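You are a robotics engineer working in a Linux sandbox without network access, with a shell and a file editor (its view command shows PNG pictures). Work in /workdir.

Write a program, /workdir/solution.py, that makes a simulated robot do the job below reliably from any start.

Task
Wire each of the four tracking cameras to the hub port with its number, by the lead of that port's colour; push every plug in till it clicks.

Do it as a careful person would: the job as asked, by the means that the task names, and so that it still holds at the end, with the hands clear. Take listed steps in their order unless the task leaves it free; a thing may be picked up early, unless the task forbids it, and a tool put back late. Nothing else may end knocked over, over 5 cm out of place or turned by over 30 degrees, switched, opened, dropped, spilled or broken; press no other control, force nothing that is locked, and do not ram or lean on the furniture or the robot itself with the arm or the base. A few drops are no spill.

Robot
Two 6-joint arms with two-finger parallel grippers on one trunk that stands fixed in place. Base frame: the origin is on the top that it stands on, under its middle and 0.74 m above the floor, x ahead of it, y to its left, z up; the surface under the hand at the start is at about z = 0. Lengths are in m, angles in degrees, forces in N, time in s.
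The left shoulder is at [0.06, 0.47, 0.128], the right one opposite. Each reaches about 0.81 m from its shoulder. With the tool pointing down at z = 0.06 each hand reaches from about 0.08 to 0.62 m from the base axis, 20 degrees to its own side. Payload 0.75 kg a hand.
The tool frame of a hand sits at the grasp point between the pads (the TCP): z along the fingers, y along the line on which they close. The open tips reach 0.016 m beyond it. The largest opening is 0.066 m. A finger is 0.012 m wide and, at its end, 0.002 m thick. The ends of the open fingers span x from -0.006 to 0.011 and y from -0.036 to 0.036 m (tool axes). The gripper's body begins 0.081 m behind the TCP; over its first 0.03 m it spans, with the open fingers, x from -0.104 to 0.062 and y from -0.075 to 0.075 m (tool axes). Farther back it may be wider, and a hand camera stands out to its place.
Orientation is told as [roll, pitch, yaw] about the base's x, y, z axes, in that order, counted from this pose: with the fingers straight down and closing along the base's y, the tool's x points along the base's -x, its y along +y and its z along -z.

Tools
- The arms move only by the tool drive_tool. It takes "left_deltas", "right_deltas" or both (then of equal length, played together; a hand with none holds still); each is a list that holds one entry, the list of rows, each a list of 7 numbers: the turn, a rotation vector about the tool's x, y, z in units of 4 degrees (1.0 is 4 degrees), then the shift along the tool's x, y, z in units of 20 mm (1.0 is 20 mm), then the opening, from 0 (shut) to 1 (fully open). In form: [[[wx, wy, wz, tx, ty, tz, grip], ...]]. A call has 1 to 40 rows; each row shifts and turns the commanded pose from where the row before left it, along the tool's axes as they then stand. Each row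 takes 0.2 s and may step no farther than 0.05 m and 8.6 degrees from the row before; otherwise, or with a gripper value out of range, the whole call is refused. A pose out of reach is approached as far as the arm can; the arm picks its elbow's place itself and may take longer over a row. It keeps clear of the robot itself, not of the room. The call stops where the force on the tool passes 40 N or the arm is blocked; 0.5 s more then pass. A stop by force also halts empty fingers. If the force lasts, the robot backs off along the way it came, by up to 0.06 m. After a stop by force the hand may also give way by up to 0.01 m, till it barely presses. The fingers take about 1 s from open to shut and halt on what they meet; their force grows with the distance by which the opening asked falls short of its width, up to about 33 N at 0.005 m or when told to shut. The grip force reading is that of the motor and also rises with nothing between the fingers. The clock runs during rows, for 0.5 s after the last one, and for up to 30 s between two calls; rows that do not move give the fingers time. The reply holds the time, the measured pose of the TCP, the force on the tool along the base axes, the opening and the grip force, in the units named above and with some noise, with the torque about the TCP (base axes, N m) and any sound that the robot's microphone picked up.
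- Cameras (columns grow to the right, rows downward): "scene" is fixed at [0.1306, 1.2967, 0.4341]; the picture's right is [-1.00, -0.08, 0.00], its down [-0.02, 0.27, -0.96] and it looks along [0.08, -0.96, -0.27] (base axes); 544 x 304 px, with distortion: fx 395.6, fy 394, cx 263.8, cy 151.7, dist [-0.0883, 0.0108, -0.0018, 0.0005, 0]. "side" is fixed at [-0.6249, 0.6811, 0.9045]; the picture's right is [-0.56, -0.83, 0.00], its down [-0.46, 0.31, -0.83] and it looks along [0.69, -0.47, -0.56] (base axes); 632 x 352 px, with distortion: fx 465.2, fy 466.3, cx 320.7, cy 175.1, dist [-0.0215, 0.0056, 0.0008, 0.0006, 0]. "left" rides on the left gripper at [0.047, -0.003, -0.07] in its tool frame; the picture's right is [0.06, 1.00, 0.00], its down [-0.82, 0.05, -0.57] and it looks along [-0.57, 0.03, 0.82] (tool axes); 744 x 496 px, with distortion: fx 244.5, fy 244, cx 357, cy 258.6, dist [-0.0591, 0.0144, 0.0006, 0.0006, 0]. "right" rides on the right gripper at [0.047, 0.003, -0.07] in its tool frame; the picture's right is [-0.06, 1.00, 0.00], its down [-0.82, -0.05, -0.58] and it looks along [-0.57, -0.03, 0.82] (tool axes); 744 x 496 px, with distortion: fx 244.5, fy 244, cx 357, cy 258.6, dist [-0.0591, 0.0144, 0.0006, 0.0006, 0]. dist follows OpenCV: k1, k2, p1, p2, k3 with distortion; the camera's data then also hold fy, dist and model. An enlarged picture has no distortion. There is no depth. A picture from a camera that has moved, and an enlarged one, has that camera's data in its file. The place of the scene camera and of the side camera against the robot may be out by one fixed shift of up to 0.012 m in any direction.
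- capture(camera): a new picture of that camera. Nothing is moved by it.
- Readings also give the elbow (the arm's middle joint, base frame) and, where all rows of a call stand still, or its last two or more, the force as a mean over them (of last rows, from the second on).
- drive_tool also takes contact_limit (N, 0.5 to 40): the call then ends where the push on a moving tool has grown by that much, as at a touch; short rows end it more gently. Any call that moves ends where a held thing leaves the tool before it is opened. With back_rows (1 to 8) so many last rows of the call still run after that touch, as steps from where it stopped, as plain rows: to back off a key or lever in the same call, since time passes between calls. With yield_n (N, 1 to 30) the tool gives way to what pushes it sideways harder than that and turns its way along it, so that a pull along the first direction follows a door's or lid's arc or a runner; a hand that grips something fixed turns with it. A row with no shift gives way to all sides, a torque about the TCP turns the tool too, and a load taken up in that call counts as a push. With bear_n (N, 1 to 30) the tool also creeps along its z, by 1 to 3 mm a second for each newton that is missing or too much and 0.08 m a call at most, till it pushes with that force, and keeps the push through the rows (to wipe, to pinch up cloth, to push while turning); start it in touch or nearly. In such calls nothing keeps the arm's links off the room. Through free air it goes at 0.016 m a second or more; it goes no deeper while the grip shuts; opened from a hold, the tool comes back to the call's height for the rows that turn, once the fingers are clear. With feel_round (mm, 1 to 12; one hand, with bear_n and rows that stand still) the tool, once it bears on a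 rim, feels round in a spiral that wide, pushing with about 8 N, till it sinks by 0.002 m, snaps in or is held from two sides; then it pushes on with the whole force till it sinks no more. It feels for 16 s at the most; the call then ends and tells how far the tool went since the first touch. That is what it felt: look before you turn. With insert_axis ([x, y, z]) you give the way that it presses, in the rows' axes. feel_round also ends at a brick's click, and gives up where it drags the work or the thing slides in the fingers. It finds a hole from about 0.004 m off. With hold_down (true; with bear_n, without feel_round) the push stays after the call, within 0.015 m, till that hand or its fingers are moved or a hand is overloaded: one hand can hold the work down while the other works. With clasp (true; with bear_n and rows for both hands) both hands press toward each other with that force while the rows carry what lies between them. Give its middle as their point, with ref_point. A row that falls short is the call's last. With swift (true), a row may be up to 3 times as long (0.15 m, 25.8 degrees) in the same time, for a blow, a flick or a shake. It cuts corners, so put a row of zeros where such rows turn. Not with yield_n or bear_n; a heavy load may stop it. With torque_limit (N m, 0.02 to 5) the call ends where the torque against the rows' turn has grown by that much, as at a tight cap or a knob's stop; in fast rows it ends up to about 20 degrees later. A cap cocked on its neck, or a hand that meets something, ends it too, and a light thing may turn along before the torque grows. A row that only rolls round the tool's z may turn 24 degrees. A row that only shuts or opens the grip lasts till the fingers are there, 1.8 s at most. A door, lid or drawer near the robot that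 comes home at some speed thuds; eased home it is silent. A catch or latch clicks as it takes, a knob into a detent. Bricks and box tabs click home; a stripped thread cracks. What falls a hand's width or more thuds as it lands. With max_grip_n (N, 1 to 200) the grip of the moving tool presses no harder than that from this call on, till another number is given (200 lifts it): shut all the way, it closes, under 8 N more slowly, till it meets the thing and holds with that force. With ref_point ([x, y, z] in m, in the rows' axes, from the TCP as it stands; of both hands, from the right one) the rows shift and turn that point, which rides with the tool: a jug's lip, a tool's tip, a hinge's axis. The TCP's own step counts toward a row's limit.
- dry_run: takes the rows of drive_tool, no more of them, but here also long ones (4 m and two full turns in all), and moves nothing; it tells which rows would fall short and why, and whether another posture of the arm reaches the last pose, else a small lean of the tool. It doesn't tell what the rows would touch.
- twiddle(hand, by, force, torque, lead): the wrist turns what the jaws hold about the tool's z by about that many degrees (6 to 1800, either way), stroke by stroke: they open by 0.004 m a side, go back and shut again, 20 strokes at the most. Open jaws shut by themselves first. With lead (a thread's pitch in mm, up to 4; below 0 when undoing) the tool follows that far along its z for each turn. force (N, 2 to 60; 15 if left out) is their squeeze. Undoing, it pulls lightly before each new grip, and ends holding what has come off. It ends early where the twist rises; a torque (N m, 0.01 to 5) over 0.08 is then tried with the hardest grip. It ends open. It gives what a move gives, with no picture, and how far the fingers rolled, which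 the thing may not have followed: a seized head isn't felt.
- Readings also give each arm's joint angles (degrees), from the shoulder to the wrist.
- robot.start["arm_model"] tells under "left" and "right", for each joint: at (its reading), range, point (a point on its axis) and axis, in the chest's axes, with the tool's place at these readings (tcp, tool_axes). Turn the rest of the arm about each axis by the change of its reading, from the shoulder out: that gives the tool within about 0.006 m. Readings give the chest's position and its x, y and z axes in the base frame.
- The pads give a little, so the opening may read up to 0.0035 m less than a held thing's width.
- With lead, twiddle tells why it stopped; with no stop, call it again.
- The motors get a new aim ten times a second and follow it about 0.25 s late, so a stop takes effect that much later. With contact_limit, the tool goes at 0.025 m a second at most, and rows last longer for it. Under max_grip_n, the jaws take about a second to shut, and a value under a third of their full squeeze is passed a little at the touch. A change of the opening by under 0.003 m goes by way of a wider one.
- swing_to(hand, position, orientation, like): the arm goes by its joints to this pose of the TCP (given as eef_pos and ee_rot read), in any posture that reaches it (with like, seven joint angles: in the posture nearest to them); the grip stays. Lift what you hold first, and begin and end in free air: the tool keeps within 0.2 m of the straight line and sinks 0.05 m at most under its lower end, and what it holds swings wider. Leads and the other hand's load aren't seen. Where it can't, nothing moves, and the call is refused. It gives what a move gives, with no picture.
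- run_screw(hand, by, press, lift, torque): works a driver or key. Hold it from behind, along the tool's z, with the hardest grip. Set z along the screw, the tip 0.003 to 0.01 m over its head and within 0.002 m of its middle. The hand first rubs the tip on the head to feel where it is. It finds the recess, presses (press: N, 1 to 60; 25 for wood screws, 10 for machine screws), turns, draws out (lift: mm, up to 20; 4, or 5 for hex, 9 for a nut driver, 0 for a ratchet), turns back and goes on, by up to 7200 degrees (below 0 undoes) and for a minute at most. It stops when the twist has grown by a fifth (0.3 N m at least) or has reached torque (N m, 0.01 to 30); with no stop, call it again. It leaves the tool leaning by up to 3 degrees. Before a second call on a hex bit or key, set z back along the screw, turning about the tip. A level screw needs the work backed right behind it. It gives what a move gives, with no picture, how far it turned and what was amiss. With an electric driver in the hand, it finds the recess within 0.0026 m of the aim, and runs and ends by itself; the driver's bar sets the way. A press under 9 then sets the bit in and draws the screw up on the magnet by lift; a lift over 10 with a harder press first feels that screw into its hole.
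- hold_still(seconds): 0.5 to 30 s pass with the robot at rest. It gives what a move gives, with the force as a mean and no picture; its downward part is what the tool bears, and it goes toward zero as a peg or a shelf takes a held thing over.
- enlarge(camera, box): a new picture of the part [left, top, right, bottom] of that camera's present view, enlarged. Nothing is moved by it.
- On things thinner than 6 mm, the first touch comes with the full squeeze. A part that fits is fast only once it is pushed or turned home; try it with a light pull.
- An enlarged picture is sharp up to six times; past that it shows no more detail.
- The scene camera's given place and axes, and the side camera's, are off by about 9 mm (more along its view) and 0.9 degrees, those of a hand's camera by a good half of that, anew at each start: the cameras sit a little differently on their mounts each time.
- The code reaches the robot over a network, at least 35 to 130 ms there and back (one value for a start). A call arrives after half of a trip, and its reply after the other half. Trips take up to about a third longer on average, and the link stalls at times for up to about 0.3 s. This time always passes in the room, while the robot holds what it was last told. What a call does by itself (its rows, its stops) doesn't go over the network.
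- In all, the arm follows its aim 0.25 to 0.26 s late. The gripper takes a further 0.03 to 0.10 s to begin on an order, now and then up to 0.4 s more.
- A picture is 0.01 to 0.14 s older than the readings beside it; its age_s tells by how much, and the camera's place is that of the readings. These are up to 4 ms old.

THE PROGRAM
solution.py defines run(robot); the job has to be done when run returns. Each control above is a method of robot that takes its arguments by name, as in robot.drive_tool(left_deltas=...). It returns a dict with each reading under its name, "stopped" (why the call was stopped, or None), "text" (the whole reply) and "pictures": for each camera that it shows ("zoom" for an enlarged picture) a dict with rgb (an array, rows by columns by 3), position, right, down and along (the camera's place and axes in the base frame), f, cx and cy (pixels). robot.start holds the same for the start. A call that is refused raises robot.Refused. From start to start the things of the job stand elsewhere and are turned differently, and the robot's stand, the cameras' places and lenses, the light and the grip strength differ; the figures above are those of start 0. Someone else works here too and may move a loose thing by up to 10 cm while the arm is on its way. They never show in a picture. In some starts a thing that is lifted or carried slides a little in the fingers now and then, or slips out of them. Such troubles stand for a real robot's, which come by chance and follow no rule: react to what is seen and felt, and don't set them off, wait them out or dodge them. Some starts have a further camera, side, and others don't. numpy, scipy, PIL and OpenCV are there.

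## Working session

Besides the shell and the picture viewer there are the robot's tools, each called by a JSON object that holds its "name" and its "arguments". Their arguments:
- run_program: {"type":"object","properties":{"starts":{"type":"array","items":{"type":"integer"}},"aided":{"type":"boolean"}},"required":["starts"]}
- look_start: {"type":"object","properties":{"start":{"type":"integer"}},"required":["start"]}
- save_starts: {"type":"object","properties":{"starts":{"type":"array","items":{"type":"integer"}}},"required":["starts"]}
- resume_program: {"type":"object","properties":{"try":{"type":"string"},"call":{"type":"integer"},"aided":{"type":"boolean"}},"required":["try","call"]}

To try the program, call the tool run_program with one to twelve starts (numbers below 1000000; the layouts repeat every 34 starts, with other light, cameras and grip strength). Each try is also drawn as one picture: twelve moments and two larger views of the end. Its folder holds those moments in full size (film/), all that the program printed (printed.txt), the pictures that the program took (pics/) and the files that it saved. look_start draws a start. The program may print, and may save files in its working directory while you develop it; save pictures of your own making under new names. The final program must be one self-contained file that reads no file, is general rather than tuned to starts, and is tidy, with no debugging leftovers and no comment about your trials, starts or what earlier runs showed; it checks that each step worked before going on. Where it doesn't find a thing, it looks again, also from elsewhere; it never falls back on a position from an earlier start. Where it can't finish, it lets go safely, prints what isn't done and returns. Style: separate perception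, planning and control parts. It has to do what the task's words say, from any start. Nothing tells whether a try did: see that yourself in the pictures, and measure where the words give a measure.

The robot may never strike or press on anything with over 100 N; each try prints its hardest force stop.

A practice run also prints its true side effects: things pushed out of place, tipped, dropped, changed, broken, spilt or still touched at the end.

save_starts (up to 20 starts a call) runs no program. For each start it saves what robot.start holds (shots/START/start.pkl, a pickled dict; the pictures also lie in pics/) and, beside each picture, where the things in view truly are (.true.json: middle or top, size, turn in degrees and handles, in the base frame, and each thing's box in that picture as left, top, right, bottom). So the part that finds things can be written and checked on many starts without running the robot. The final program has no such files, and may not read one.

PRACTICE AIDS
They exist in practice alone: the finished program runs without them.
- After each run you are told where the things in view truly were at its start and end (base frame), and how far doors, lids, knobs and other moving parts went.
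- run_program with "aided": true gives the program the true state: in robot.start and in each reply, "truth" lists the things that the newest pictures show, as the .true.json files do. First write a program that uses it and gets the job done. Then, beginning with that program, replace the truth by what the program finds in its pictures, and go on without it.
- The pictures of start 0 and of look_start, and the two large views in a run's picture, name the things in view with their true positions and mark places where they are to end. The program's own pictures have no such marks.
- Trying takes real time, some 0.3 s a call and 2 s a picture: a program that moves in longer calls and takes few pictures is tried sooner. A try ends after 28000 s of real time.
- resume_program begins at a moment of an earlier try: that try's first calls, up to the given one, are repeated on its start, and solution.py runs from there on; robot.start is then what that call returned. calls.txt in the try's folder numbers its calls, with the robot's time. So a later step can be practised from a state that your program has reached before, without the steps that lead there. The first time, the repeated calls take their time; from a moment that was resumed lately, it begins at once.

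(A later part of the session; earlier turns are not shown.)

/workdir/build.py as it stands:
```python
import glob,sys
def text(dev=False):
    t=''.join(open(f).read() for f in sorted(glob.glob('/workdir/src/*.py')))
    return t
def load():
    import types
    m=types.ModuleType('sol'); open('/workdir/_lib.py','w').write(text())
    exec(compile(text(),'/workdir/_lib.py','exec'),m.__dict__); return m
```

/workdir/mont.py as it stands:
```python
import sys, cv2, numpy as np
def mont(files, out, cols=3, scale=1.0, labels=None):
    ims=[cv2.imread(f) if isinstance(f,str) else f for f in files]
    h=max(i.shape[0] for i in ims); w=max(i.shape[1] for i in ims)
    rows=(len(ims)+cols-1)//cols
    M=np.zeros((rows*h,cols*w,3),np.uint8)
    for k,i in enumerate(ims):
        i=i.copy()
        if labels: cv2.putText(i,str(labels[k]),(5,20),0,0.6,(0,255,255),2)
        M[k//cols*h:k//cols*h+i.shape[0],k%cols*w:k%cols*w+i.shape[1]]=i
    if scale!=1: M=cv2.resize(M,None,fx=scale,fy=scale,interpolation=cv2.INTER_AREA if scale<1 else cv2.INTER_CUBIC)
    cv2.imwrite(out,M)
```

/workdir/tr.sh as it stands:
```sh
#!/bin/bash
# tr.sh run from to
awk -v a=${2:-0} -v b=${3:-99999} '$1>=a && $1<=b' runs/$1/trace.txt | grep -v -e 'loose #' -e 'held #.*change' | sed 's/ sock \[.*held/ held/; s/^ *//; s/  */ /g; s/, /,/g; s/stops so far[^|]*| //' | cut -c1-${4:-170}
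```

View /workdir/runs/025_start15/film.png

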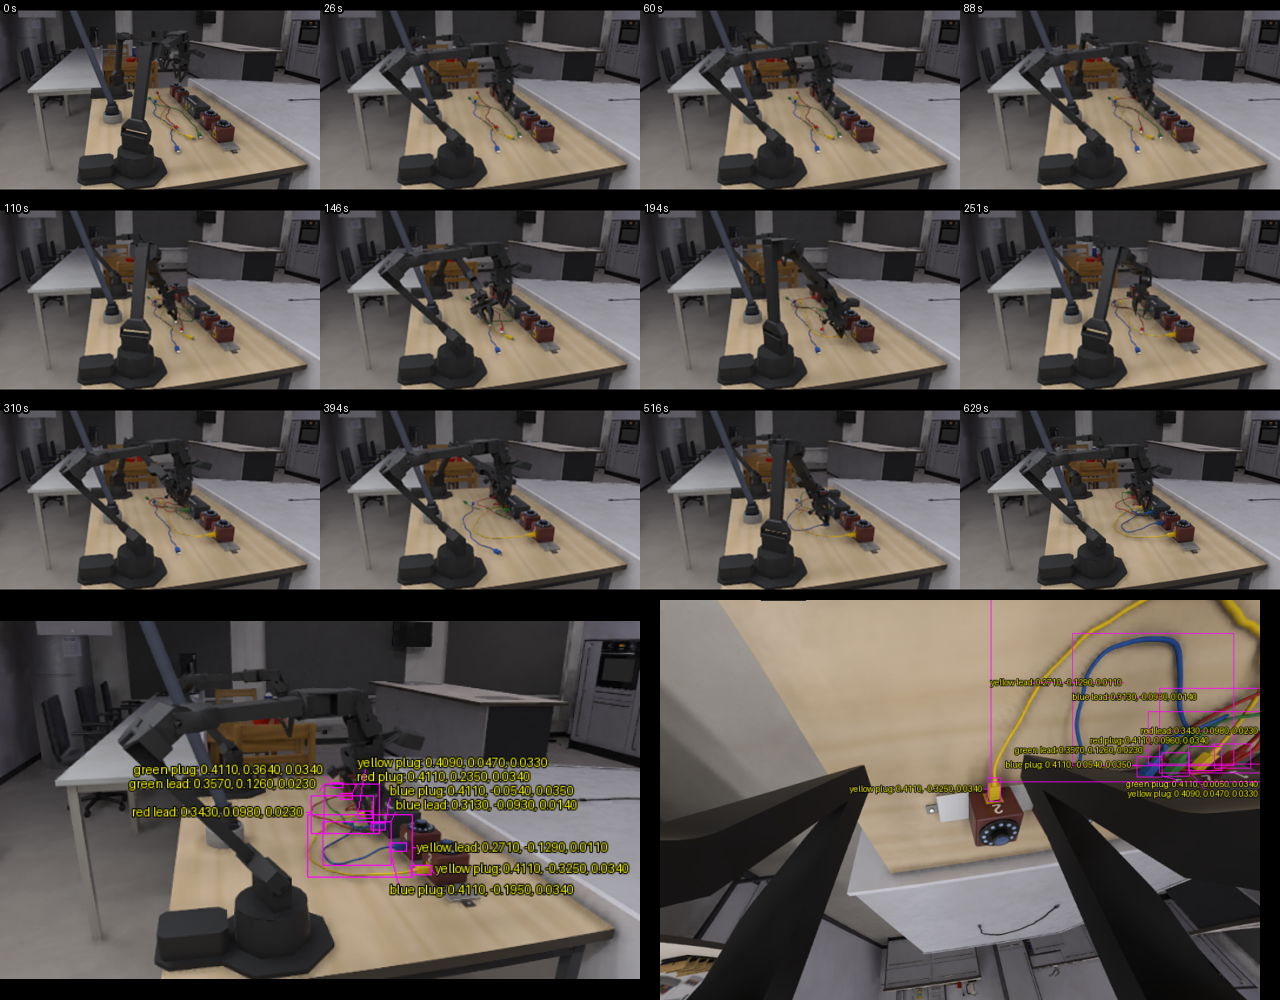

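```bash
cd /workdir; cat show.py | head -40; tail -12 runs/025_start15/trace.txt | cut -c1-200; ls runs/025_start15/pics | tail -8
```

```text
from dev import *
import sys
run=sys.argv[1]; sel=eval(sys.argv[2]) if len(sys.argv)>2 else None
log,get=looks(run)
ims={}
for tag,kw in log:
    if 'view' not in kw: continue
    n=kw['view']['n']
    if sel is not None and n not in sel: continue
    if n not in ims:
        v=get(kw['view']); ims[n]=(v,bgr(v,0.7))
    v,im=ims[n]; v.place(kw['view']['pose'])
    if tag=='plug':
        p=kw['plug']; pts,_,_,_=S.plug_edges(S.apply(S.inverse(p),v.eye)); dots(im,v.project(S.apply(p,pts)),(255,0,255),0.8)
    if tag=='socket':
        dots(im,v.project(S.apply(kw['socket'],S.socket_edges()[0])),(0,255,255),0.8)
cols=int(sys.argv[3]) if len(sys.argv)>3 else 3
sc=float(sys.argv[4]) if len(sys.argv)>4 else 0.8
mont([cv2.resize(ims[n][1],(744,496)) for n in sorted(ims)],'v/a.png',cols,sc,['%d %s'%(n,ims[n][0].file.split('/')[-1]) for n in sorted(ims)])
  588 c411   sight True off [-31.0, 2.0, 2.7] sock [436.8, -56.6, 38.8] [-5, -2, 3] held [-1.4, -0.2, 22.2] [178, -26, 180]
  589 c413   msock #117 [-0.5, -0.3, -0.9]
  589 c413   sight True off [-15.8, 0.3, 0.2] sock [436.3, -57.1, 38.0] [-5, -2, 3] held [-1.4, -0.2, 22.2] [178, -26, 180]
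  596 c421   enter True 8 [-4.8, 0.4, 0.7] [-1.9, -1.4, 0.3] [0.6, 0.2, -1.7] [1.9, 0.2, -0.9] [3.3, -0.1, -0.9]
  601 c422     ! right the right tool went since the first touch: [0.0088, 0.0001, -0.0005] | heard: snap | stopped in row 2 (right hand): it sank and bears again, or is held from two sides; the comma
  601 c422   bear 16 3 [-2.2, -2.6, -0.6] spare 80
  601 c422   home True [12.0, -0.6, -2.5]
  603 c425   sockets #118 []
  609 c428   sockets #119 []
  615 c430   sockets #120 []
  623 c433   sockets #121 []
  623 c433 INSPECTED True
470_right.json
470_right.png
474_left.json
474_left.png
476_left.json
476_left.png
479_right.json
479_right.png
```

```bash
cd /workdir; python3 show.py runs/025_start15 '[76,77,118,120]' 2 1.0
```

```text
(no output)
```

View /workdir/v/a.png

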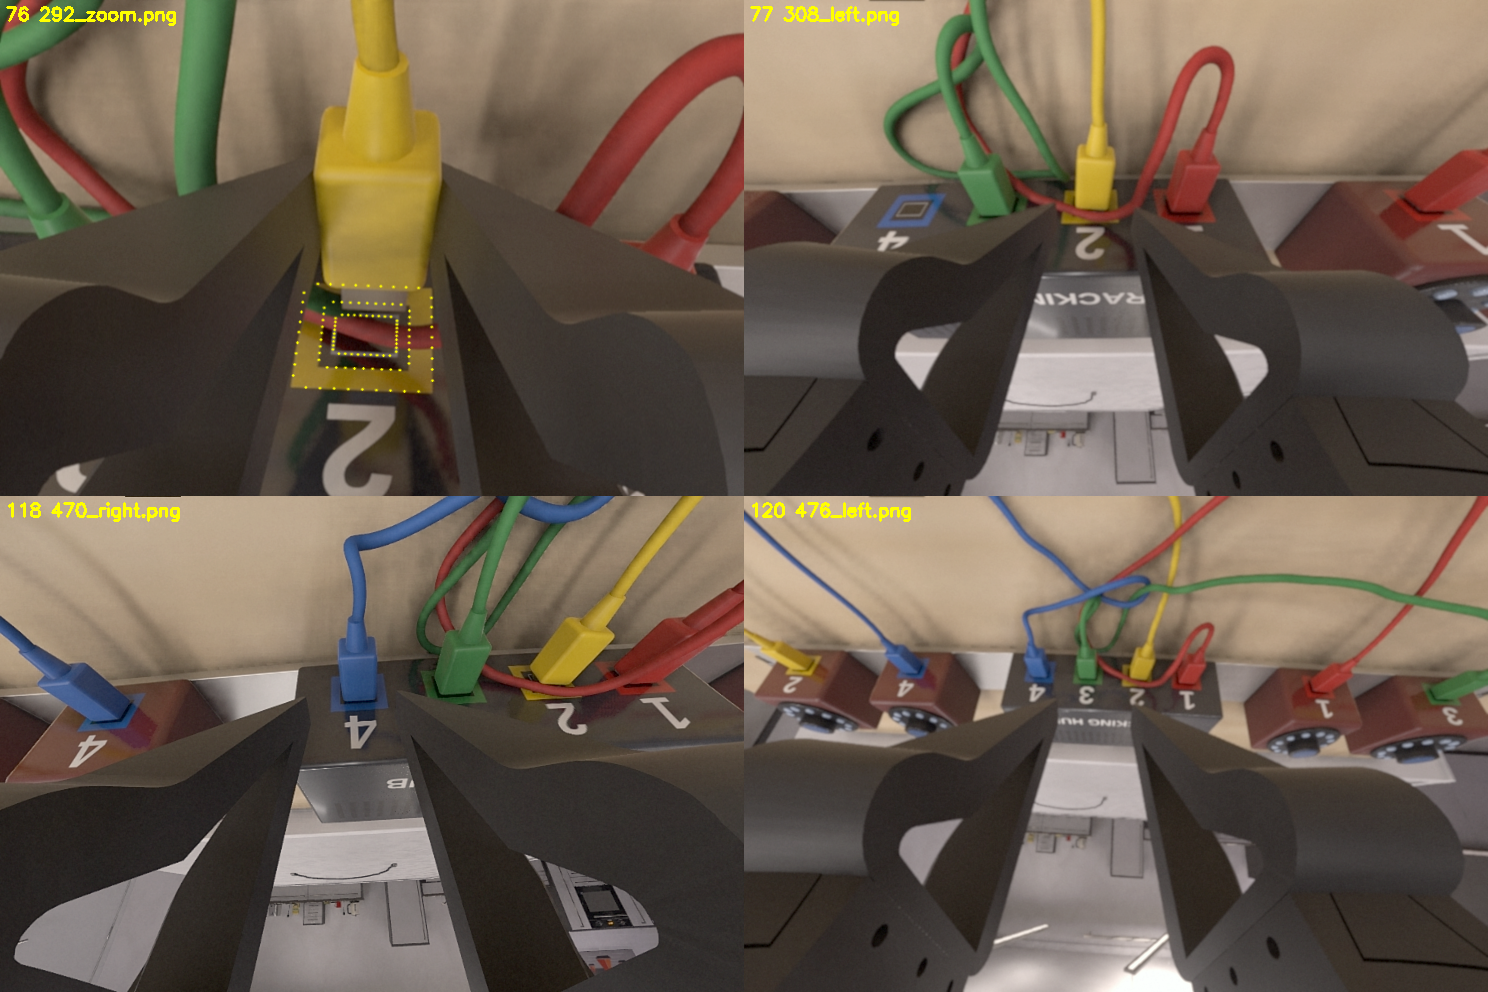

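```bash
cd /workdir; sed -n '250,296p;342,356p' runs/025_start6/trace.txt | cut -c1-200; grep -B3 -A3 -h 'AGAIN' runs/0[12]*/trace.txt | grep -E 'AGAIN|snap' | cut -c1-150 | head -30
```

```text
  511 c360 TASK blue socket y -7 plug [245.2, 274.0, 7.5] [0, 0, 90] gap 225 tries 0 
  511 c360  take left grasp(0,42,0) clear 96
  515 c362   loose #103 [('b', 0.94, 237, 274, 60)]
  515 c362   lying #103 blue [236.7, 275.1, 8.3] [3, -1, 61] 0.65
  515 c362     covered ['red']
  515 c362 TASK blue socket y -7 plug [236.7, 275.1, 8.3] [3, -1, 61] gap 233 tries 1 
  515 c362  take left grasp(0,42,0) clear 112
  521 c364   loose #104 [('b', 0.92, 238, 272, 58)]
  521 c364   lying #104 blue [238.9, 274.8, 6.7] [0, -2, 61] 0.62
  521 c364     covered ['red']
  521 c364 TASK blue socket y -7 plug [238.9, 274.8, 6.7] [0, -2, 61] gap 231 tries 2 
  527 c366  pull 1 None
  530 c368   loose #106 []
  532 c370   loose #107 []
  534 c372   loose #108 []
  536 c374   loose #109 []
  543 c377   loose #110 []
  545 c379   loose #111 []
  547 c381   loose #112 []
  550 c383   loose #113 []
  557 c386   loose #114 []
  559 c388   loose #115 []
  562 c390   loose #116 [('b', 0.88, 240, 267, 58)]
  562 c390 SEARCHED []
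  562 c390 TASK blue socket y -7 plug [240.9, 267.5, 7.5] [0, 0, 59] gap 229 tries 3 
  562 c390  take left grasp(0,42,0) clear 118
  566 c392   loose #117 [('b', 0.91, 239, 272, 58)]
  566 c392   lying #117 blue [239.1, 274.6, 6.7] [-3, -2, 61] 0.64
  566 c392     covered ['red']
  566 c392 TASK blue socket y -7 plug [239.1, 274.6, 6.7] [-3, -2, 61] gap 231 tries 4 
  566 c392  take left grasp(0,42,0) clear 114
  570 c394   loose #118 [('b', 0.93, 238, 273, 59)]
  570 c394   lying #118 blue [238.7, 274.7, 7.1] [0, -2, 61] 0.61
  570 c394     covered ['red']
  570 c394 TASK blue socket y -7 plug [238.7, 274.7, 7.1] [0, -2, 61] gap 232 tries 5 
  576 c396  pull 22 ('left', 'grasp(0,10,0)', '[205.4, 196.7, 2.6] [0, 0, 72]', [-0.06, -0.04, 0.0])
  580 c398   piece #120 [201.3, 197.0, 2.6] [0, 0, 72]
  583 c400   piece #121 [200.9, 198.7, 2.6] [0, 0, 73]
  586 c403     ! left stopped in row 4 (left hand): LIMIT
  587 c404   shut 0.0
  590 c406   pulled False
  594 c408   loose #122 []
  597 c410   loose #123 []
  599 c412   loose #124 []
  602 c414   loose #125 []
  605 c416   loose #126 []
  611 c419   loose #127 []
  754 c511 TASK blue socket y -7 plug [228.8, 255.7, 7.5] [0, 0, -132] gap 241 tries 7 
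  757 c512  take left grasp(0,42,0) clear 65
  762 c514   loose #169 [('b', 0.72, 229, 274, 68)]
  762 c514   lying #169 blue [230.0, 276.9, 6.4] [1, 1, 70] 0.5
  762 c514     covered ['red']
  762 c514 TASK blue socket y -7 plug [230.0, 276.9, 6.4] [1, 1, 70] gap 240 tries 8 
  762 c514  take left grasp(0,42,0) clear 121
  773 c516   loose #170 [('b', 0.84, 233, 271, -128)]
  773 c516   lying #170 blue [239.6, 281.5, -2.2] [6, 0, -114] 0.45
  773 c516     covered ['red']
  773 c516 TASK blue socket y -7 plug [239.6, 281.5, -2.2] [6, 0, -114] gap 231 tries 9 
  780 c518  pull 0 None
  782 c520   loose #172 []
  784 c522   loose #173 []
  787 c524   loose #174 []
  736 c529 PUSHED AGAIN yellow True 5 0
 1319 c885 PUSHED AGAIN red True 4 1
 1331 c894 PUSHED AGAIN green True 4 1
 1346 c904 PUSHED AGAIN blue True 3 0
 1358 c913 PUSHED AGAIN blue True 3 0
 1374 c923 PUSHED AGAIN yellow True 4 1
 1386 c932 PUSHED AGAIN green True 4 1
 1000 c668 PUSHED AGAIN yellow True 5 0
 1010 c677 PUSHED AGAIN blue True 5 0
 1024 c687 PUSHED AGAIN green True 3 1
 1036 c696 PUSHED AGAIN red True 3 1
 1051 c706 PUSHED AGAIN blue True 5 0
 1061 c715 PUSHED AGAIN green True 5 0
 1077 c725 PUSHED AGAIN yellow True 3 1
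  656 c460 PUSHED AGAIN green True 5 0
  681 c515 PUSHED AGAIN yellow True 5 0
  696 c490 PUSHED AGAIN yellow True 4 0
  831 c601 PUSHED AGAIN green True 4 0
  848 c611 PUSHED AGAIN yellow True 4 0
  627 c444 PUSHED AGAIN yellow True 4 0
```

```bash
cd /workdir; python3 show.py runs/025_start6 '[103,105,119,121,169,170]' 3 0.7
```

```text
(no output)
```

View /workdir/v/a.png

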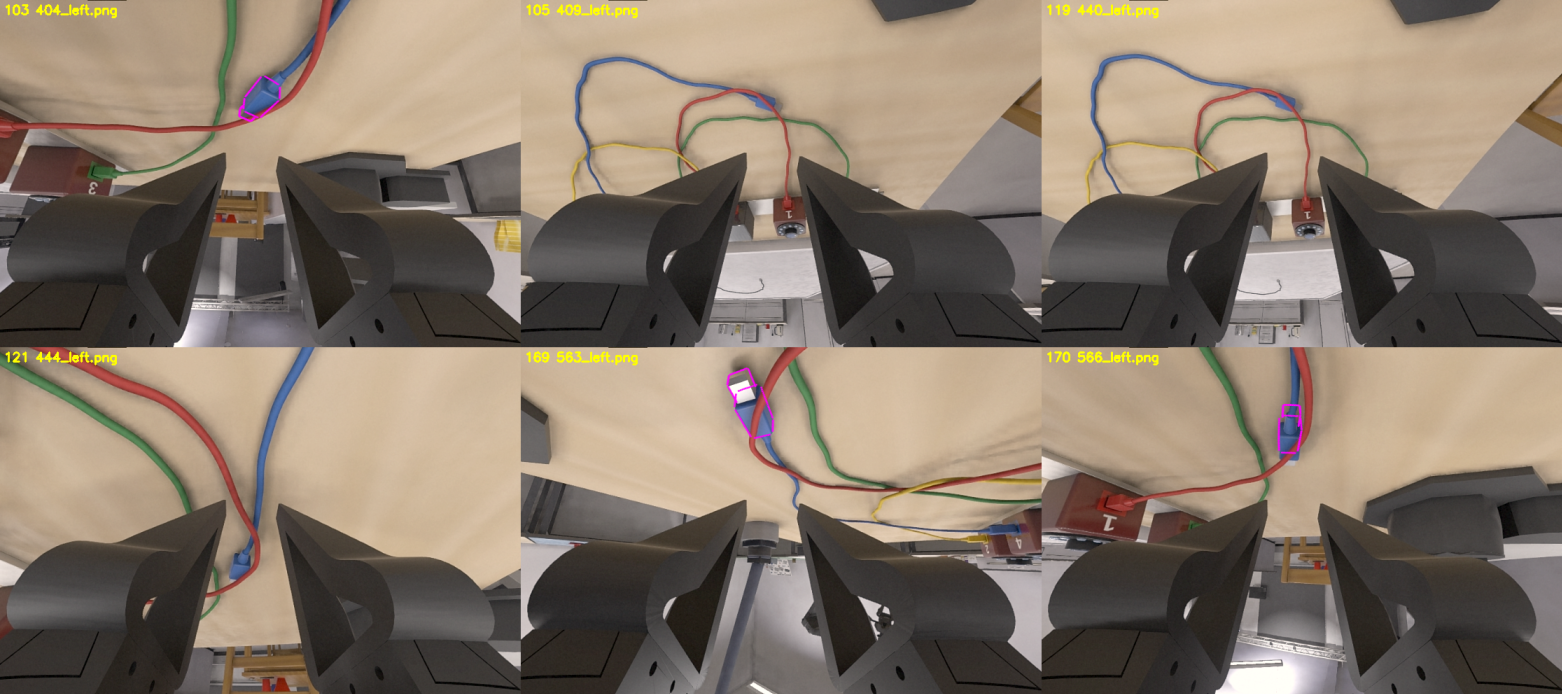

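```bash
cd /workdir; grep -h -B1 -A2 'closed in True' runs/02[1-5]*/trace.txt | awk '/LIMIT/{l=1} /closed in True/{gsub(/[\[\],]/,"");z=$NF; L=l; l=0} /shut/{printf "%s %s %s\n", L?"LIMIT":"free", z, $NF}' | awk '{k=$1" "($3>0.012?"ok":"bad")" "int($2/2+10)*2-20; c[k]++} END{for(k in c)print k,c[k]}' | sort -k1,1 -k2,2 -k3,3n; echo; grep -h -B3 'pulled' runs/0[12]*/trace.txt | grep -E 'shut|pulled|LIMIT' | cut -c1-80 | awk '{$1="";$2="";printf "%s;",$0} /pulled/{print ""}' | sort | uniq -c
```

```text
LIMIT bad 10 2
LIMIT bad 12 1
LIMIT ok -2 7
LIMIT ok 0 53
LIMIT ok 2 12
LIMIT ok 4 5
LIMIT ok 8 2
LIMIT ok 10 1
free bad -2 1
free bad 0 2
free bad 4 1
free bad 8 1
free ok -8 1
free ok -6 4
free ok -4 5
free ok -2 70
free ok 0 84
free ok 2 22
free ok 4 2
free ok 6 2

      1   ! left stopped in row 3 (left hand): LIMIT;  shut 0.0028;  pulled True;
      1   ! left stopped in row 3 (left hand): LIMIT;  shut 0.0029;  pulled True;
      3   ! left stopped in row 3 (left hand): LIMIT;  shut 0.0032;  pulled True;
      1   ! left stopped in row 3 (left hand): LIMIT;  shut 0.0034;  pulled True;
      1   ! left stopped in row 3 (left hand): LIMIT;  shut 0.0037;  pulled True;
      1   ! left stopped in row 4 (left hand): LIMIT;  shut 0.0025;  pulled True;
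      1   ! left stopped in row 4 (left hand): LIMIT;  shut 0.002;  pulled True;
      1   ! left stopped in row 4 (left hand): LIMIT;  shut 0.0031;  pulled True;
      1   ! left stopped in row 4 (left hand): LIMIT;  shut 0.0035;  pulled True;
      1   ! left stopped in row 4 (left hand): LIMIT;  shut 0.0;  pulled False;
      1   ! right stopped in row 3 (right hand): LIMIT;  shut 0.0025;  pulled True;
      1   ! right stopped in row 3 (right hand): LIMIT;  shut 0.0032;  pulled True;
      2   pulled False;
      1   shut 0.0027;  pulled True;
      1   shut 0.0031;  pulled True;
      6   shut 0.0;  pulled False;
```

```bash
cd /workdir; for s in 14 17 8; do echo == $s; grep -E 'enter|bear|home|AGAIN|TASK.*tries 0|short' runs/025_start$s/trace.txt | cut -c1-170 | grep -B3 -A4 -E 'False|short' | head -44; done
```

```text
== 14
  275 c215   bear 16 3 [-0.1, -0.6, -1.2] spare 204
  275 c215   home True [13.1, -1.7, -1.2]
  277 c218 TASK blue socket y -99 plug [50.8, 333.1, 7.5] [0, 0, 105] gap 368 tries 0 
  319 c242     ! move short right [338.6, -90.5, 82.8] [178, 47, 178] wanted [338.0, -92.8, 55.5] [179, 44, 180]
  352 c277   enter True 7 [-6.5, -0.0, 0.8] [-2.8, 0.7, -1.1] [1.0, -0.3, 0.8] [3.0, -0.4, -0.8] [5.5, -1.0, -0.9]
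  356 c278     ! right the right tool went since the first touch: [0.0073, 0.0002, -0.0017] | heard: snap | stopped in row 2 (right hand): it sank and bears again, or is 
  356 c278   bear 16 4 [2.1, 3.4, 2.7] spare 115
  356 c278   home True [14.5, -1.2, -3.8]
--
  476 c371     ! left the left tool went since the first touch: [0.0244, -0.0066, 0.0108] | stopped in row 2 (left hand): it sank and bears again, or is held from two sid
  476 c371   bear 16 3 [-1.5, 2.4, -2.0] spare 61
  489 c372   bear 22 3 [-2.4, 2.0, -0.7] spare 53
  489 c372   home False [25.1, -19.3, 9.5]
  505 c390   enter True 8 [-5.2, 0.7, 1.3] [-1.4, -0.1, 1.5] [0.7, -1.7, 1.3] [4.8, 0.4, 0.7] [6.7, 1.0, 1.5]
  513 c391     ! left the left tool went since the first touch: [0.0122, -0.0052, 0.0026] | stopped in row 2 (left hand): it sank and bears again, or is held from two sid
  513 c391   bear 16 3 [0.2, 1.0, -0.8] spare 106
  522 c392   bear 22 3 [1.3, -2.8, 1.2] spare 117
  522 c392   home False [17.7, -16.0, 1.7]
  537 c409   enter True 7 [-5.7, 0.1, -1.2] [-1.7, 1.3, -0.3] [1.9, -0.3, 0.7] [3.2, -1.5, -1.1] [7.1, 0.1, -0.1]
  552 c410   bear 16 3 [-0.6, -0.2, 0.2] spare 88
  569 c411   bear 22 3 [-14.0, -5.0, 5.1] spare 89
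  569 c411   home False [17.7, -12.6, -5.1]
  572 c413     ! move short left [399.5, 69.4, 54.0] [-176, 34, -164] wanted [381.2, 51.2, 55.8] [-175, 34, -166]
  586 c428   enter True 7 [-6.7, -0.8, 0.6] [-2.6, 0.9, 1.2] [2.1, 0.7, 1.1] [4.6, -0.5, 1.2] [6.5, -0.8, 2.2]
  597 c429   bear 16 3 [0.6, -0.2, 0.3] spare 85
  614 c430   bear 22 3 [-10.6, -9.0, 4.7] spare 93
  614 c430   home False [19.2, -13.5, -5.3]
  616 c431     ! move short left [410.7, 71.2, 54.1] [-176, 38, -164] wanted [386.9, 50.8, 55.7] [-176, 38, -167]
  656 c469   enter True 7 [-6.7, -0.4, -0.1] [-1.6, 0.0, -0.1] [0.3, 0.0, -0.2] [1.6, -0.5, 0.1] [3.6, -1.2, -0.1]
  660 c470     ! left the left tool went since the first touch: [0.0067, -0.0001, -0.0013] | heard: snap | stopped in row 2 (left hand): it sank and bears again, or is he
  660 c470   bear 16 4 [-1.0, 4.1, -0.8] spare 81
  660 c470   home True [13.0, -2.4, -1.8]
== 17
  227 c146   bear 16 1 [-1.7, -3.2, -1.6] spare 63
  227 c146   home True [15.0, -0.4, -1.9]
  229 c149 TASK yellow socket y 8 plug [432.2, 155.1, 7.5] [0, 0, 85] gap 41 tries 0 
  292 c197   enter False 7 [-5.8, 0.1, 1.2] [-2.5, 0.6, 0.5] [1.0, -0.7, 1.7] [1.8, -1.0, 0.3] [2.2, -1.0, -0.8]
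  313 c219   enter False 10 [-4.0, 2.5, -1.1] [-3.7, 1.2, -0.7] [0.6, -2.0, 3.4] [0.8, -2.7, 2.1] [0.9, -2.7, 1.5]
  332 c239   enter True 8 [-5.2, -0.6, -0.3] [-1.8, -0.1, -0.4] [0.4, 0.1, -0.1] [3.3, 0.1, 0.2] [5.3, -0.0, 0.2]
  337 c240   bear 16 2 [4.0, -8.5, 0.9] spare 38
  337 c240   home True [14.4, -0.8, -1.8]
  340 c243 TASK yellow socket y -369 plug [365.5, -476.4, 7.5] [0, 0, -95] gap 105 tries 0 
--
  551 c402     ! left the left tool went since the first touch: [0.0067, 0.0, -0.0005] | heard: snap | stopped in row 2 (left hand): it sank and bears again, or is held f
  551 c402   bear 16 3 [2.6, -0.9, 0.4] spare 149
  551 c402   home True [13.8, -0.1, -0.9]
  668 c483   enter False 7 [-5.6, 0.1, 0.7] [-1.6, -0.5, 1.4] [0.9, -0.4, 0.1] [1.9, -1.3, 0.1] [1.8, -1.1, -0.6]
  691 c507   enter True 10 [-2.0, -1.1, -0.3] [-2.6, 0.1, -1.7] [-0.9, 2.2, -0.5] [4.7, 0.9, 2.3] [4.6, -1.7, 5.1]
  703 c508   bear 16 3 [0.4, 0.6, 0.8] spare 103
  703 c508   home False [4.5, -9.9, 3.8]
  721 c526   enter True 8 [-4.9, 0.2, -1.0] [-2.4, 0.3, -1.7] [1.2, 0.5, 0.2] [4.1, 0.2, -0.3] [4.3, -0.8, -0.9]
  729 c527   bear 16 3 [-3.4, 9.5, 1.6] spare 102
  729 c527   home False [3.6, -8.3, -3.6]
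  746 c544   enter True 7 [-6.2, 0.8, 0.6] [-2.7, -0.5, 0.6] [1.1, -1.7, 1.7] [3.7, 0.3, 1.0] [3.9, -2.7, -0.3]
  754 c545   bear 16 3 [-1.9, 2.9, 0.4] spare 100
  754 c545   home False [3.4, -10.8, -3.1]
  793 c581   enter True 7 [-6.7, 0.6, 0.5] [-2.9, -0.5, 0.7] [1.4, 1.0, 1.0] [2.9, -0.1, -0.5] [4.2, 0.2, -0.5]
  796 c582     ! left the left tool went since the first touch: [0.0068, -0.0002, -0.0016] | heard: snap | stopped in row 2 (left hand): it sank and bears again, or is he
  796 c582   bear 16 4 [-1.9, 3.8, 0.0] spare 47
  796 c582   home True [14.5, -0.6, -2.5]
== 8
  372 c274   enter True 8 [-3.3, 0.3, 0.7] [-2.8, 0.4, 0.8] [0.0, 1.1, -0.5] [2.9, -0.1, -0.4] [3.7, -0.2, 0.0]
  378 c275   bear 16 2 [4.3, -6.9, 3.2] spare 81
  395 c276   bear 22 2 [-26.2, 14.5, -9.3] spare 71
  395 c276   home False [8.9, -0.6, -2.7]
  397 c278     ! move short left [457.4, 92.2, 52.2] [-178, 32, -178] wanted [436.9, 90.9, 53.4] [-179, 29, -178]
  411 c293   enter True 7 [-5.4, 0.7, 1.5] [-2.4, 0.7, 1.3] [0.2, -0.6, 1.7] [3.3, -0.3, 0.1] [4.5, -0.2, 0.1]
  420 c294     ! left the left tool went since the first touch: [0.0088, -0.0003, -0.0011] | heard: snap | stopped in row 2 (left hand): it sank and bears again, or is he
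  420 c294   bear 16 3 [2.6, -2.8, 1.8] spare 89
  420 c294   home True [14.4, -1.3, -1.9]
```

```bash
cd /workdir; ./tr.sh 025_start14 425 492 200; echo; ./tr.sh 025_start17 636 705 200
```

```text
426 c339 set down [167.5,-217.9,19.8] [180,25,94]
426 c339 TASK red socket y 47 plug [168.0,-224.0,7.5] [0,0,-86] gap 271 tries 1 
434 c342 sockets #92 [('r',423,50,27)]
434 c343 TASK red socket y 47 plug [168.0,-224.0,7.5] [0,0,-86] gap 271 tries 1 
434 c343 take left grasp(0,37,0) clear 104
439 c345 lying #94 red [152.7,-240.5,7.8] [-4,1,-63] 0.89
439 c345 TASK red socket y 47 plug [152.7,-240.5,7.8] [-4,1,-63] gap 287 tries 2 
439 c345 take left grasp(0,42,-9) clear 91
442 c347 lying #95 red [152.5,-240.8,5.1] [-6,1,-63] 0.9
444 c349 lying #96 red [157.4,-238.0,5.9] [-6,1,-63] 0.91
449 c353 ! left stopped in row 3 (left hand): LIMIT
449 c353 closed in True [1.3,3.8,1.5]
450 c354 shut 0.016
456 c359 msock #98 [2.6,8.8,-0.5]
456 c359 sight True off [-49.1,-5.4,1.2] held [-3.4,0.5,22.5] [179,-31,-178]
458 c361 msock #99 [-0.0,-3.6,2.4]
458 c361 sight True off [-31.6,7.4,-7.1] held [-3.4,0.5,22.5] [179,-31,-178]
459 c363 msock #100 [0.0,-1.8,-0.7]
459 c363 sight True off [-17.6,1.4,1.0] held [-3.4,0.5,22.5] [179,-31,-178]
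465 c370 enter True 7 [-6.2,-0.5,0.1] [-2.3,-1.3,-0.4] [0.8,-0.4,1.3] [3.7,0.6,0.6] [4.2,-1.9,-0.3]
476 c371 ! left the left tool went since the first touch: [0.0244,-0.0066,0.0108] | stopped in row 2 (left hand): it sank and bears again,or is held from two sides; the commanded pose is now the measu
476 c371 bear 16 3 [-1.5,2.4,-2.0] spare 61
489 c372 ! left the left tool went since the first touch: [0.0,0.0007,0.003] | stopped in row 2 (left hand): the force on the tool passed its limit at 40 N 
489 c372 bear 22 3 [-2.4,2.0,-0.7] spare 53
489 c372 home False [25.1,-19.3,9.5]

638 c456 ! left stopped in row 3 (left hand): LIMIT
638 c456 closed in True [-0.7,1.4,12.4]
639 c457 shut 0.0
641 c459 GRIP FAILED
641 c459 TASK red socket y 62 plug [175.9,-231.2,10.1] [0,-2,-97] gap 295 tries 5 
641 c459 take left grasp(0,42,0) clear 127
642 c461 lying #128 red [181.2,-237.0,11.4] [-1,-2,-94] 0.9
644 c463 lying #129 red [180.9,-236.9,11.1] [-1,-2,-94] 0.9
649 c466 closed in True [-0.9,0.8,0.4]
650 c467 shut 0.016
657 c472 msock #131 [0.3,2.4,-1.4]
657 c472 sight True off [-55.9,-3.0,0.9] held [2.9,0.1,13.5] [180,-39,-180]
660 c474 msock #132 [0.0,-1.1,1.1]
660 c474 sight True off [-34.0,2.2,-1.8] held [2.9,0.1,13.5] [180,-39,-180]
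661 c476 msock #133 [0.0,-0.2,0.7]
661 c476 sight True off [-16.0,-0.3,-1.3] held [2.9,0.1,13.5] [180,-39,-180]
668 c483 enter False 7 [-5.6,0.1,0.7] [-1.6,-0.5,1.4] [0.9,-0.4,0.1] [1.9,-1.3,0.1] [1.8,-1.1,-0.6]
674 c489 msock #134 [-0.0,0.6,-1.4]
674 c489 sight True off [-56.8,-2.0,5.3] held [2.2,-0.3,12.9] [177,-31,-177]
676 c491 msock #135 [0.0,-1.1,1.2]
676 c491 sight True off [-65.2,-0.6,5.1] held [7.2,0.0,5.7] [174,-46,-174]
678 c493 msock #136 [-0.0,1.6,-1.5]
678 c493 sight True off [-41.3,-3.9,-6.9] held [5.4,-0.5,18.1] [173,-59,-172]
680 c495 msock #137 None
680 c495 sight True off [-31.0,1.6,-1.1] held [5.4,-0.5,18.1] [173,-59,-172]
682 c497 msock #138 None
682 c497 sight True off [-21.1,2.5,-3.3] held [5.4,-0.5,18.1] [173,-59,-172]
691 c507 enter True 10 [-2.0,-1.1,-0.3] [-2.6,0.1,-1.7] [-0.9,2.2,-0.5] [4.7,0.9,2.3] [4.6,-1.7,5.1]
703 c508 ! left the left tool went since the first touch: [0.0006,-0.0023,0.0001] | stopped in row 2 (left hand): the arm was blocked; the commanded pose is now the measured one
703 c508 bear 16 3 [0.4,0.6,0.8] spare 103
703 c508 home False [4.5,-9.9,3.8]
```

```bash
cd /workdir; python3 show.py runs/025_start14 '[92,93,98,100,101,103]' 3 0.7; cp v/a.png v/b.png; python3 show.py runs/025_start17 '[131,133,134,135,136,138]' 3 0.7
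```

```text
(no output)
```

View /workdir/v/b.png

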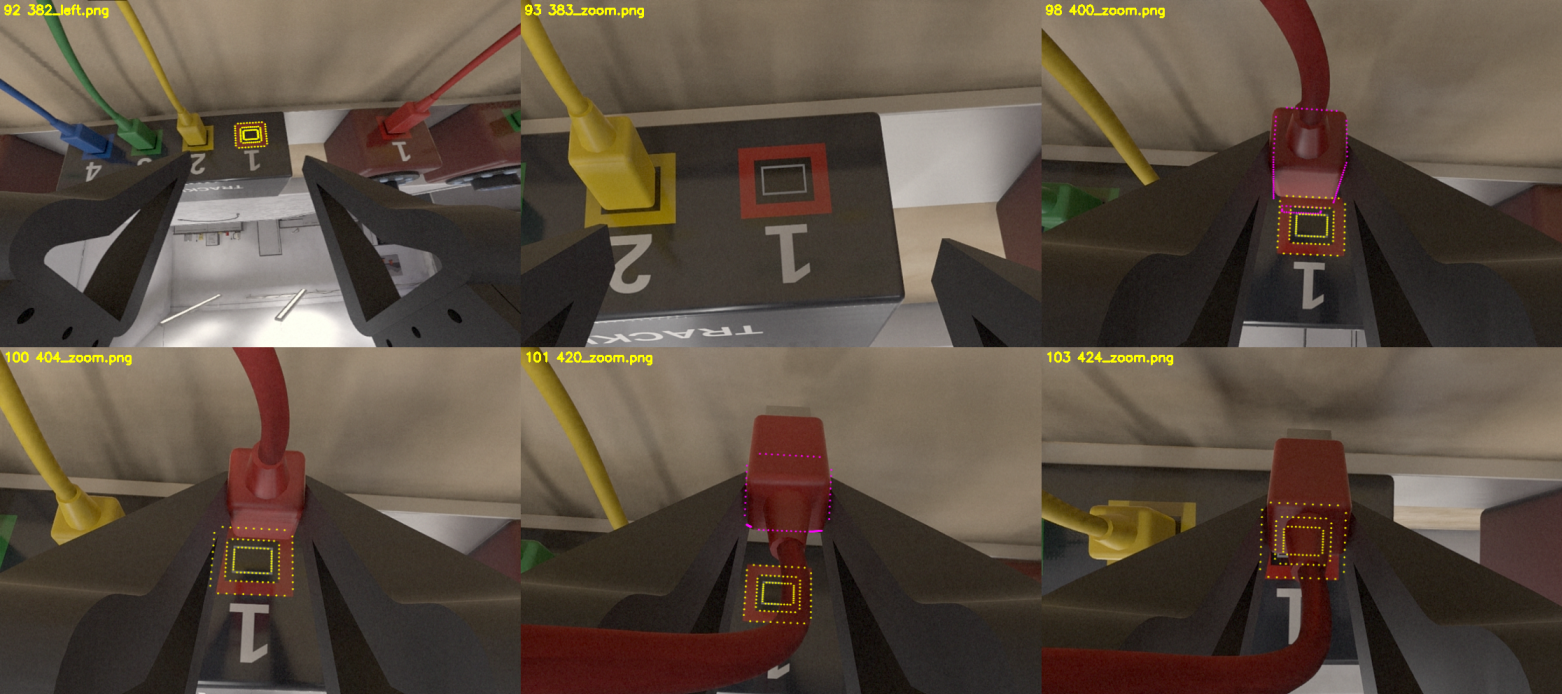

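View /workdir/v/a.png

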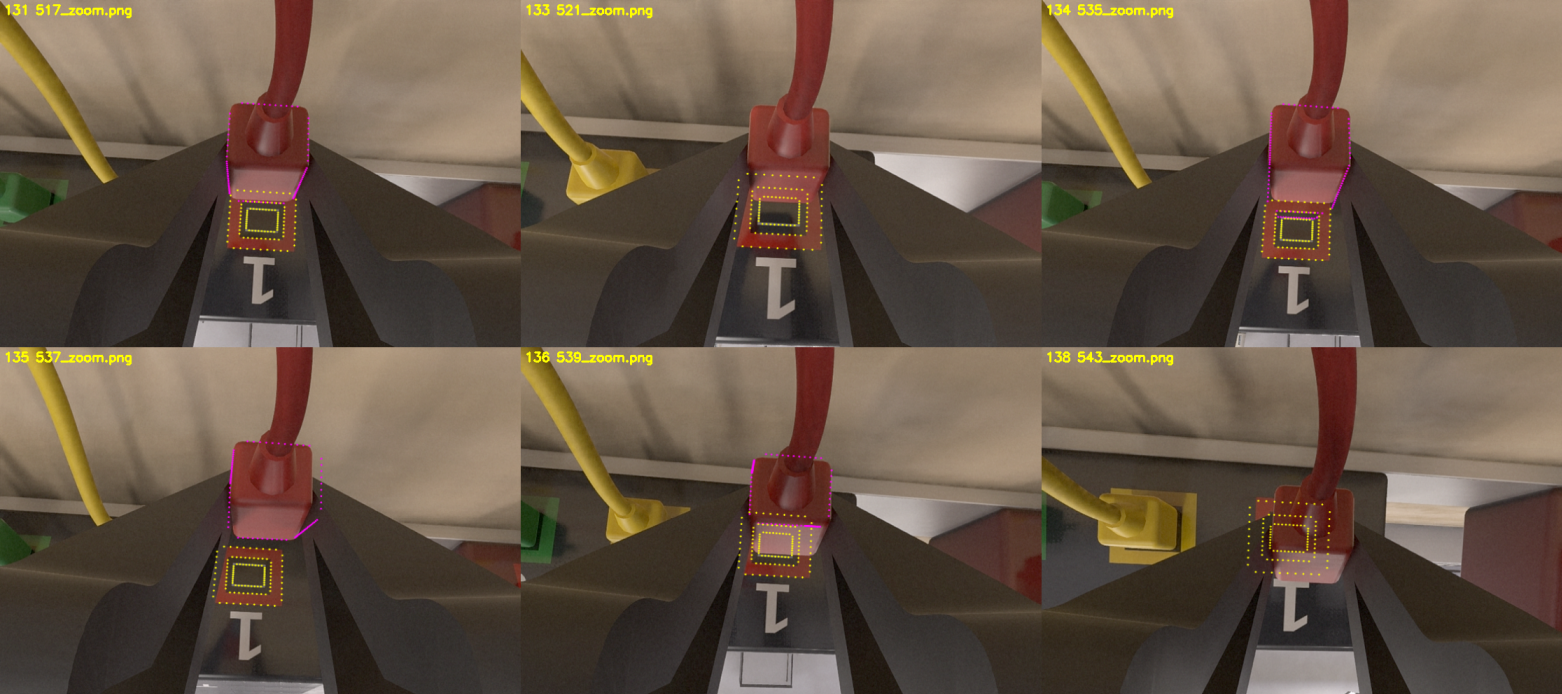

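```bash
cd /workdir; cat dev.py | head -60; cat crop.py; cat mkres.py
```

```text
import build,json,cv2,pickle,glob,time,numpy as np
from mont import mont
np.set_printoptions(precision=4,suppress=True,linewidth=200)
S=build.load()
def pic(path):
    path=path.replace('.png','')
    d={k:(np.array(v) if isinstance(v,list) else v) for k,v in json.load(open(path+'.json')).items()}
    d['rgb']=cv2.imread(path+'.png')[...,::-1].copy(); return d
def view(path,hand=None):
    import os
    d=os.path.dirname(path); p=pic(path)
    if hand is None:
        hand='left' if 'left' in path else 'right' if 'right' in path else None
    if hand is None:
        hand='left' if False else 'right'
    if not os.path.exists(f'{d}/000_{hand}.json'): d='/workdir/shots/%s/pics'%d.split('start')[1].split('/')[0]
    return S.View(p,S.white_balance(pic(f'{d}/000_{hand}')))
def bgr(v,g=1.0): return (np.clip(v.rgb[...,::-1],0,1)**g*255).astype(np.uint8).copy()
def dots(im,uv,c=(0,255,255),r=1):
    for u in np.asarray(uv).reshape(-1,2): cv2.circle(im,(int(u[0]*8),int(u[1]*8)),int(r*8),c,-1,cv2.LINE_AA,3)
def desc(T): return '%s %s'%(np.round(T[:3,3]*1000,1),np.round(S.Rotation.from_matrix(T[:3,:3]).as_euler('xyz',degrees=True),1))
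def truth(start):
    out={}
    for f in glob.glob(f'/workdir/shots/{start%34}/pics/000_*.true.json'):
        for t in json.load(open(f))['things']:
            if 'plug' in t['name']: out[(t['name'].split()[0],tuple(t['centre']))]=t
    return [(k[0],np.array(k[1]),S.wrap(t['yaw']+90),t) for k,t in sorted(out.items())]
def looks(run):
    """views of a run's log in order, with calibrated poses"""
    import re
    files=sorted((f for f in glob.glob(f'{run}/pics/*.png') if not f.split('/')[-1].startswith('000')),key=lambda f:int(f.split('/')[-1].split('_')[0]))
    log=pickle.load(open(f'{run}/log.pkl','rb'))
    files=files[len(files)-sum(t=='look' for t,_ in log):]
    def get(d):
        v=view(files[d['n']],d['hand']); v.place(d['pose']); v.file=files[d['n']]; v.hand=d['hand']; return v
    return log,get
from dev import *
import sys
# crop.py run '[n..]' cols : zoomed crops round the plug nose with fits
run=sys.argv[1]; sel=eval(sys.argv[2]); log,get=looks(run); ims={}
for tag,kw in log:
    if 'view' not in kw or kw['view']['n'] not in sel: continue
    n=kw['view']['n']
    if n not in ims: v=get(kw['view']); ims[n]=[v,cv2.resize(bgr(v,0.6),None,fx=1.5,fy=1.5,interpolation=cv2.INTER_CUBIC),None]
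    v,im,_=ims[n]
    if tag=='plug':
        p=kw['plug']; pts=S.plug_edges(S.apply(S.inverse(p),v.eye))[0]; dots(im,v.project(S.apply(p,pts))*1.5+.25,(255,0,255),0.8); ims[n][2]=v.project(S.apply(p,(0.008,0,0)))*1.5
    if tag=='socket': dots(im,v.project(S.apply(kw['socket'],S.socket_edges()[0]))*1.5+.25,(0,255,255),0.8)
out=[]
for n in sorted(ims):
    v,im,c=ims[n]; c=np.array([558,372]) if c is None else c
    x,y=int(np.clip(c[0]-150,0,816)),int(np.clip(c[1]-200,0,304)); out.append(im[y:y+440,x:x+300])
mont(out,'v/a.png',int(sys.argv[3]),1,[str(n) for n in sorted(ims)])
# mkres.py start 'filled list of (colour,index)' only_colour  -> solution.py that carries on from a resumed moment
import sys,pickle,json,os,re,glob,numpy as np
run,filled,only=sys.argv[1],sys.argv[2],sys.argv[3]
n=int(run.split('start')[1])
seen={}
for l in open(f'runs/{run}/trace.txt'):
    m=re.search(r'sockets #\d+ (\[.*\])',l)
    if m and float(l.split()[0])<45:
        for c,x,y,z in eval(m[1]): seen.setdefault(c,[]).append((x,y,z))
socks=[]
for c,name in zip('rygb',("red","yellow","green","blue")):
    P=np.array(seen[c],float); mid=(P[:,1].max()+P[:,1].min())/2
    for part in (P[P[:,1]<mid],P[P[:,1]>=mid]): socks.append((name,(part.mean(axis=0)/1000).round(4).tolist()))
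code=f'''
class _Proxy:
    def __init__(s,r,st): s._r,s.start=r,st
    def __getattr__(s,k): return getattr(s._r,k)
def _run(robot):
    job=Job(_Proxy(robot,_pk.load(open('/workdir/shots/{n}/start.pkl','rb'))))
    now=robot.hold_still(seconds=0.5)
    for h in job.hands.values():
        h.read(now); h.aimed_turn=h.tool[:3,:3]
    for h in job.hands.values():
        h.grip=1.0; h.park(); h.move(h.tool); h.calibrate(h.look())
    job.rail=Rail([(np.array([0.2,0,0.2]),[(c,pose(p)) for c,p in {socks}])])
    for c in COLOURS:
        for i,s in enumerate(job.rail.of(c)):
            s.filled=c[0]+str(i) in {filled.split(',')}
            if not s.filled and c[0] not in '{only}': s.tries=99
    job.planner=Planner(job.rail,[h.arm for h in job.hands.values()],lambda arm,tools: job.use(arm.name).could_go(tools))
    job.missing=lambda m=job.missing: [c for c in m() if c[0] in '{only}']
    global MOST_TRIES; MOST_TRIES=int({sys.argv[4] if len(sys.argv)>4 else 6})
    job.wire(); job.finish()
'''
open('xres.py','w').write(open('dbg.py').read()+code)
os.system('python3 mk.py xres.py'); print(socks)
```

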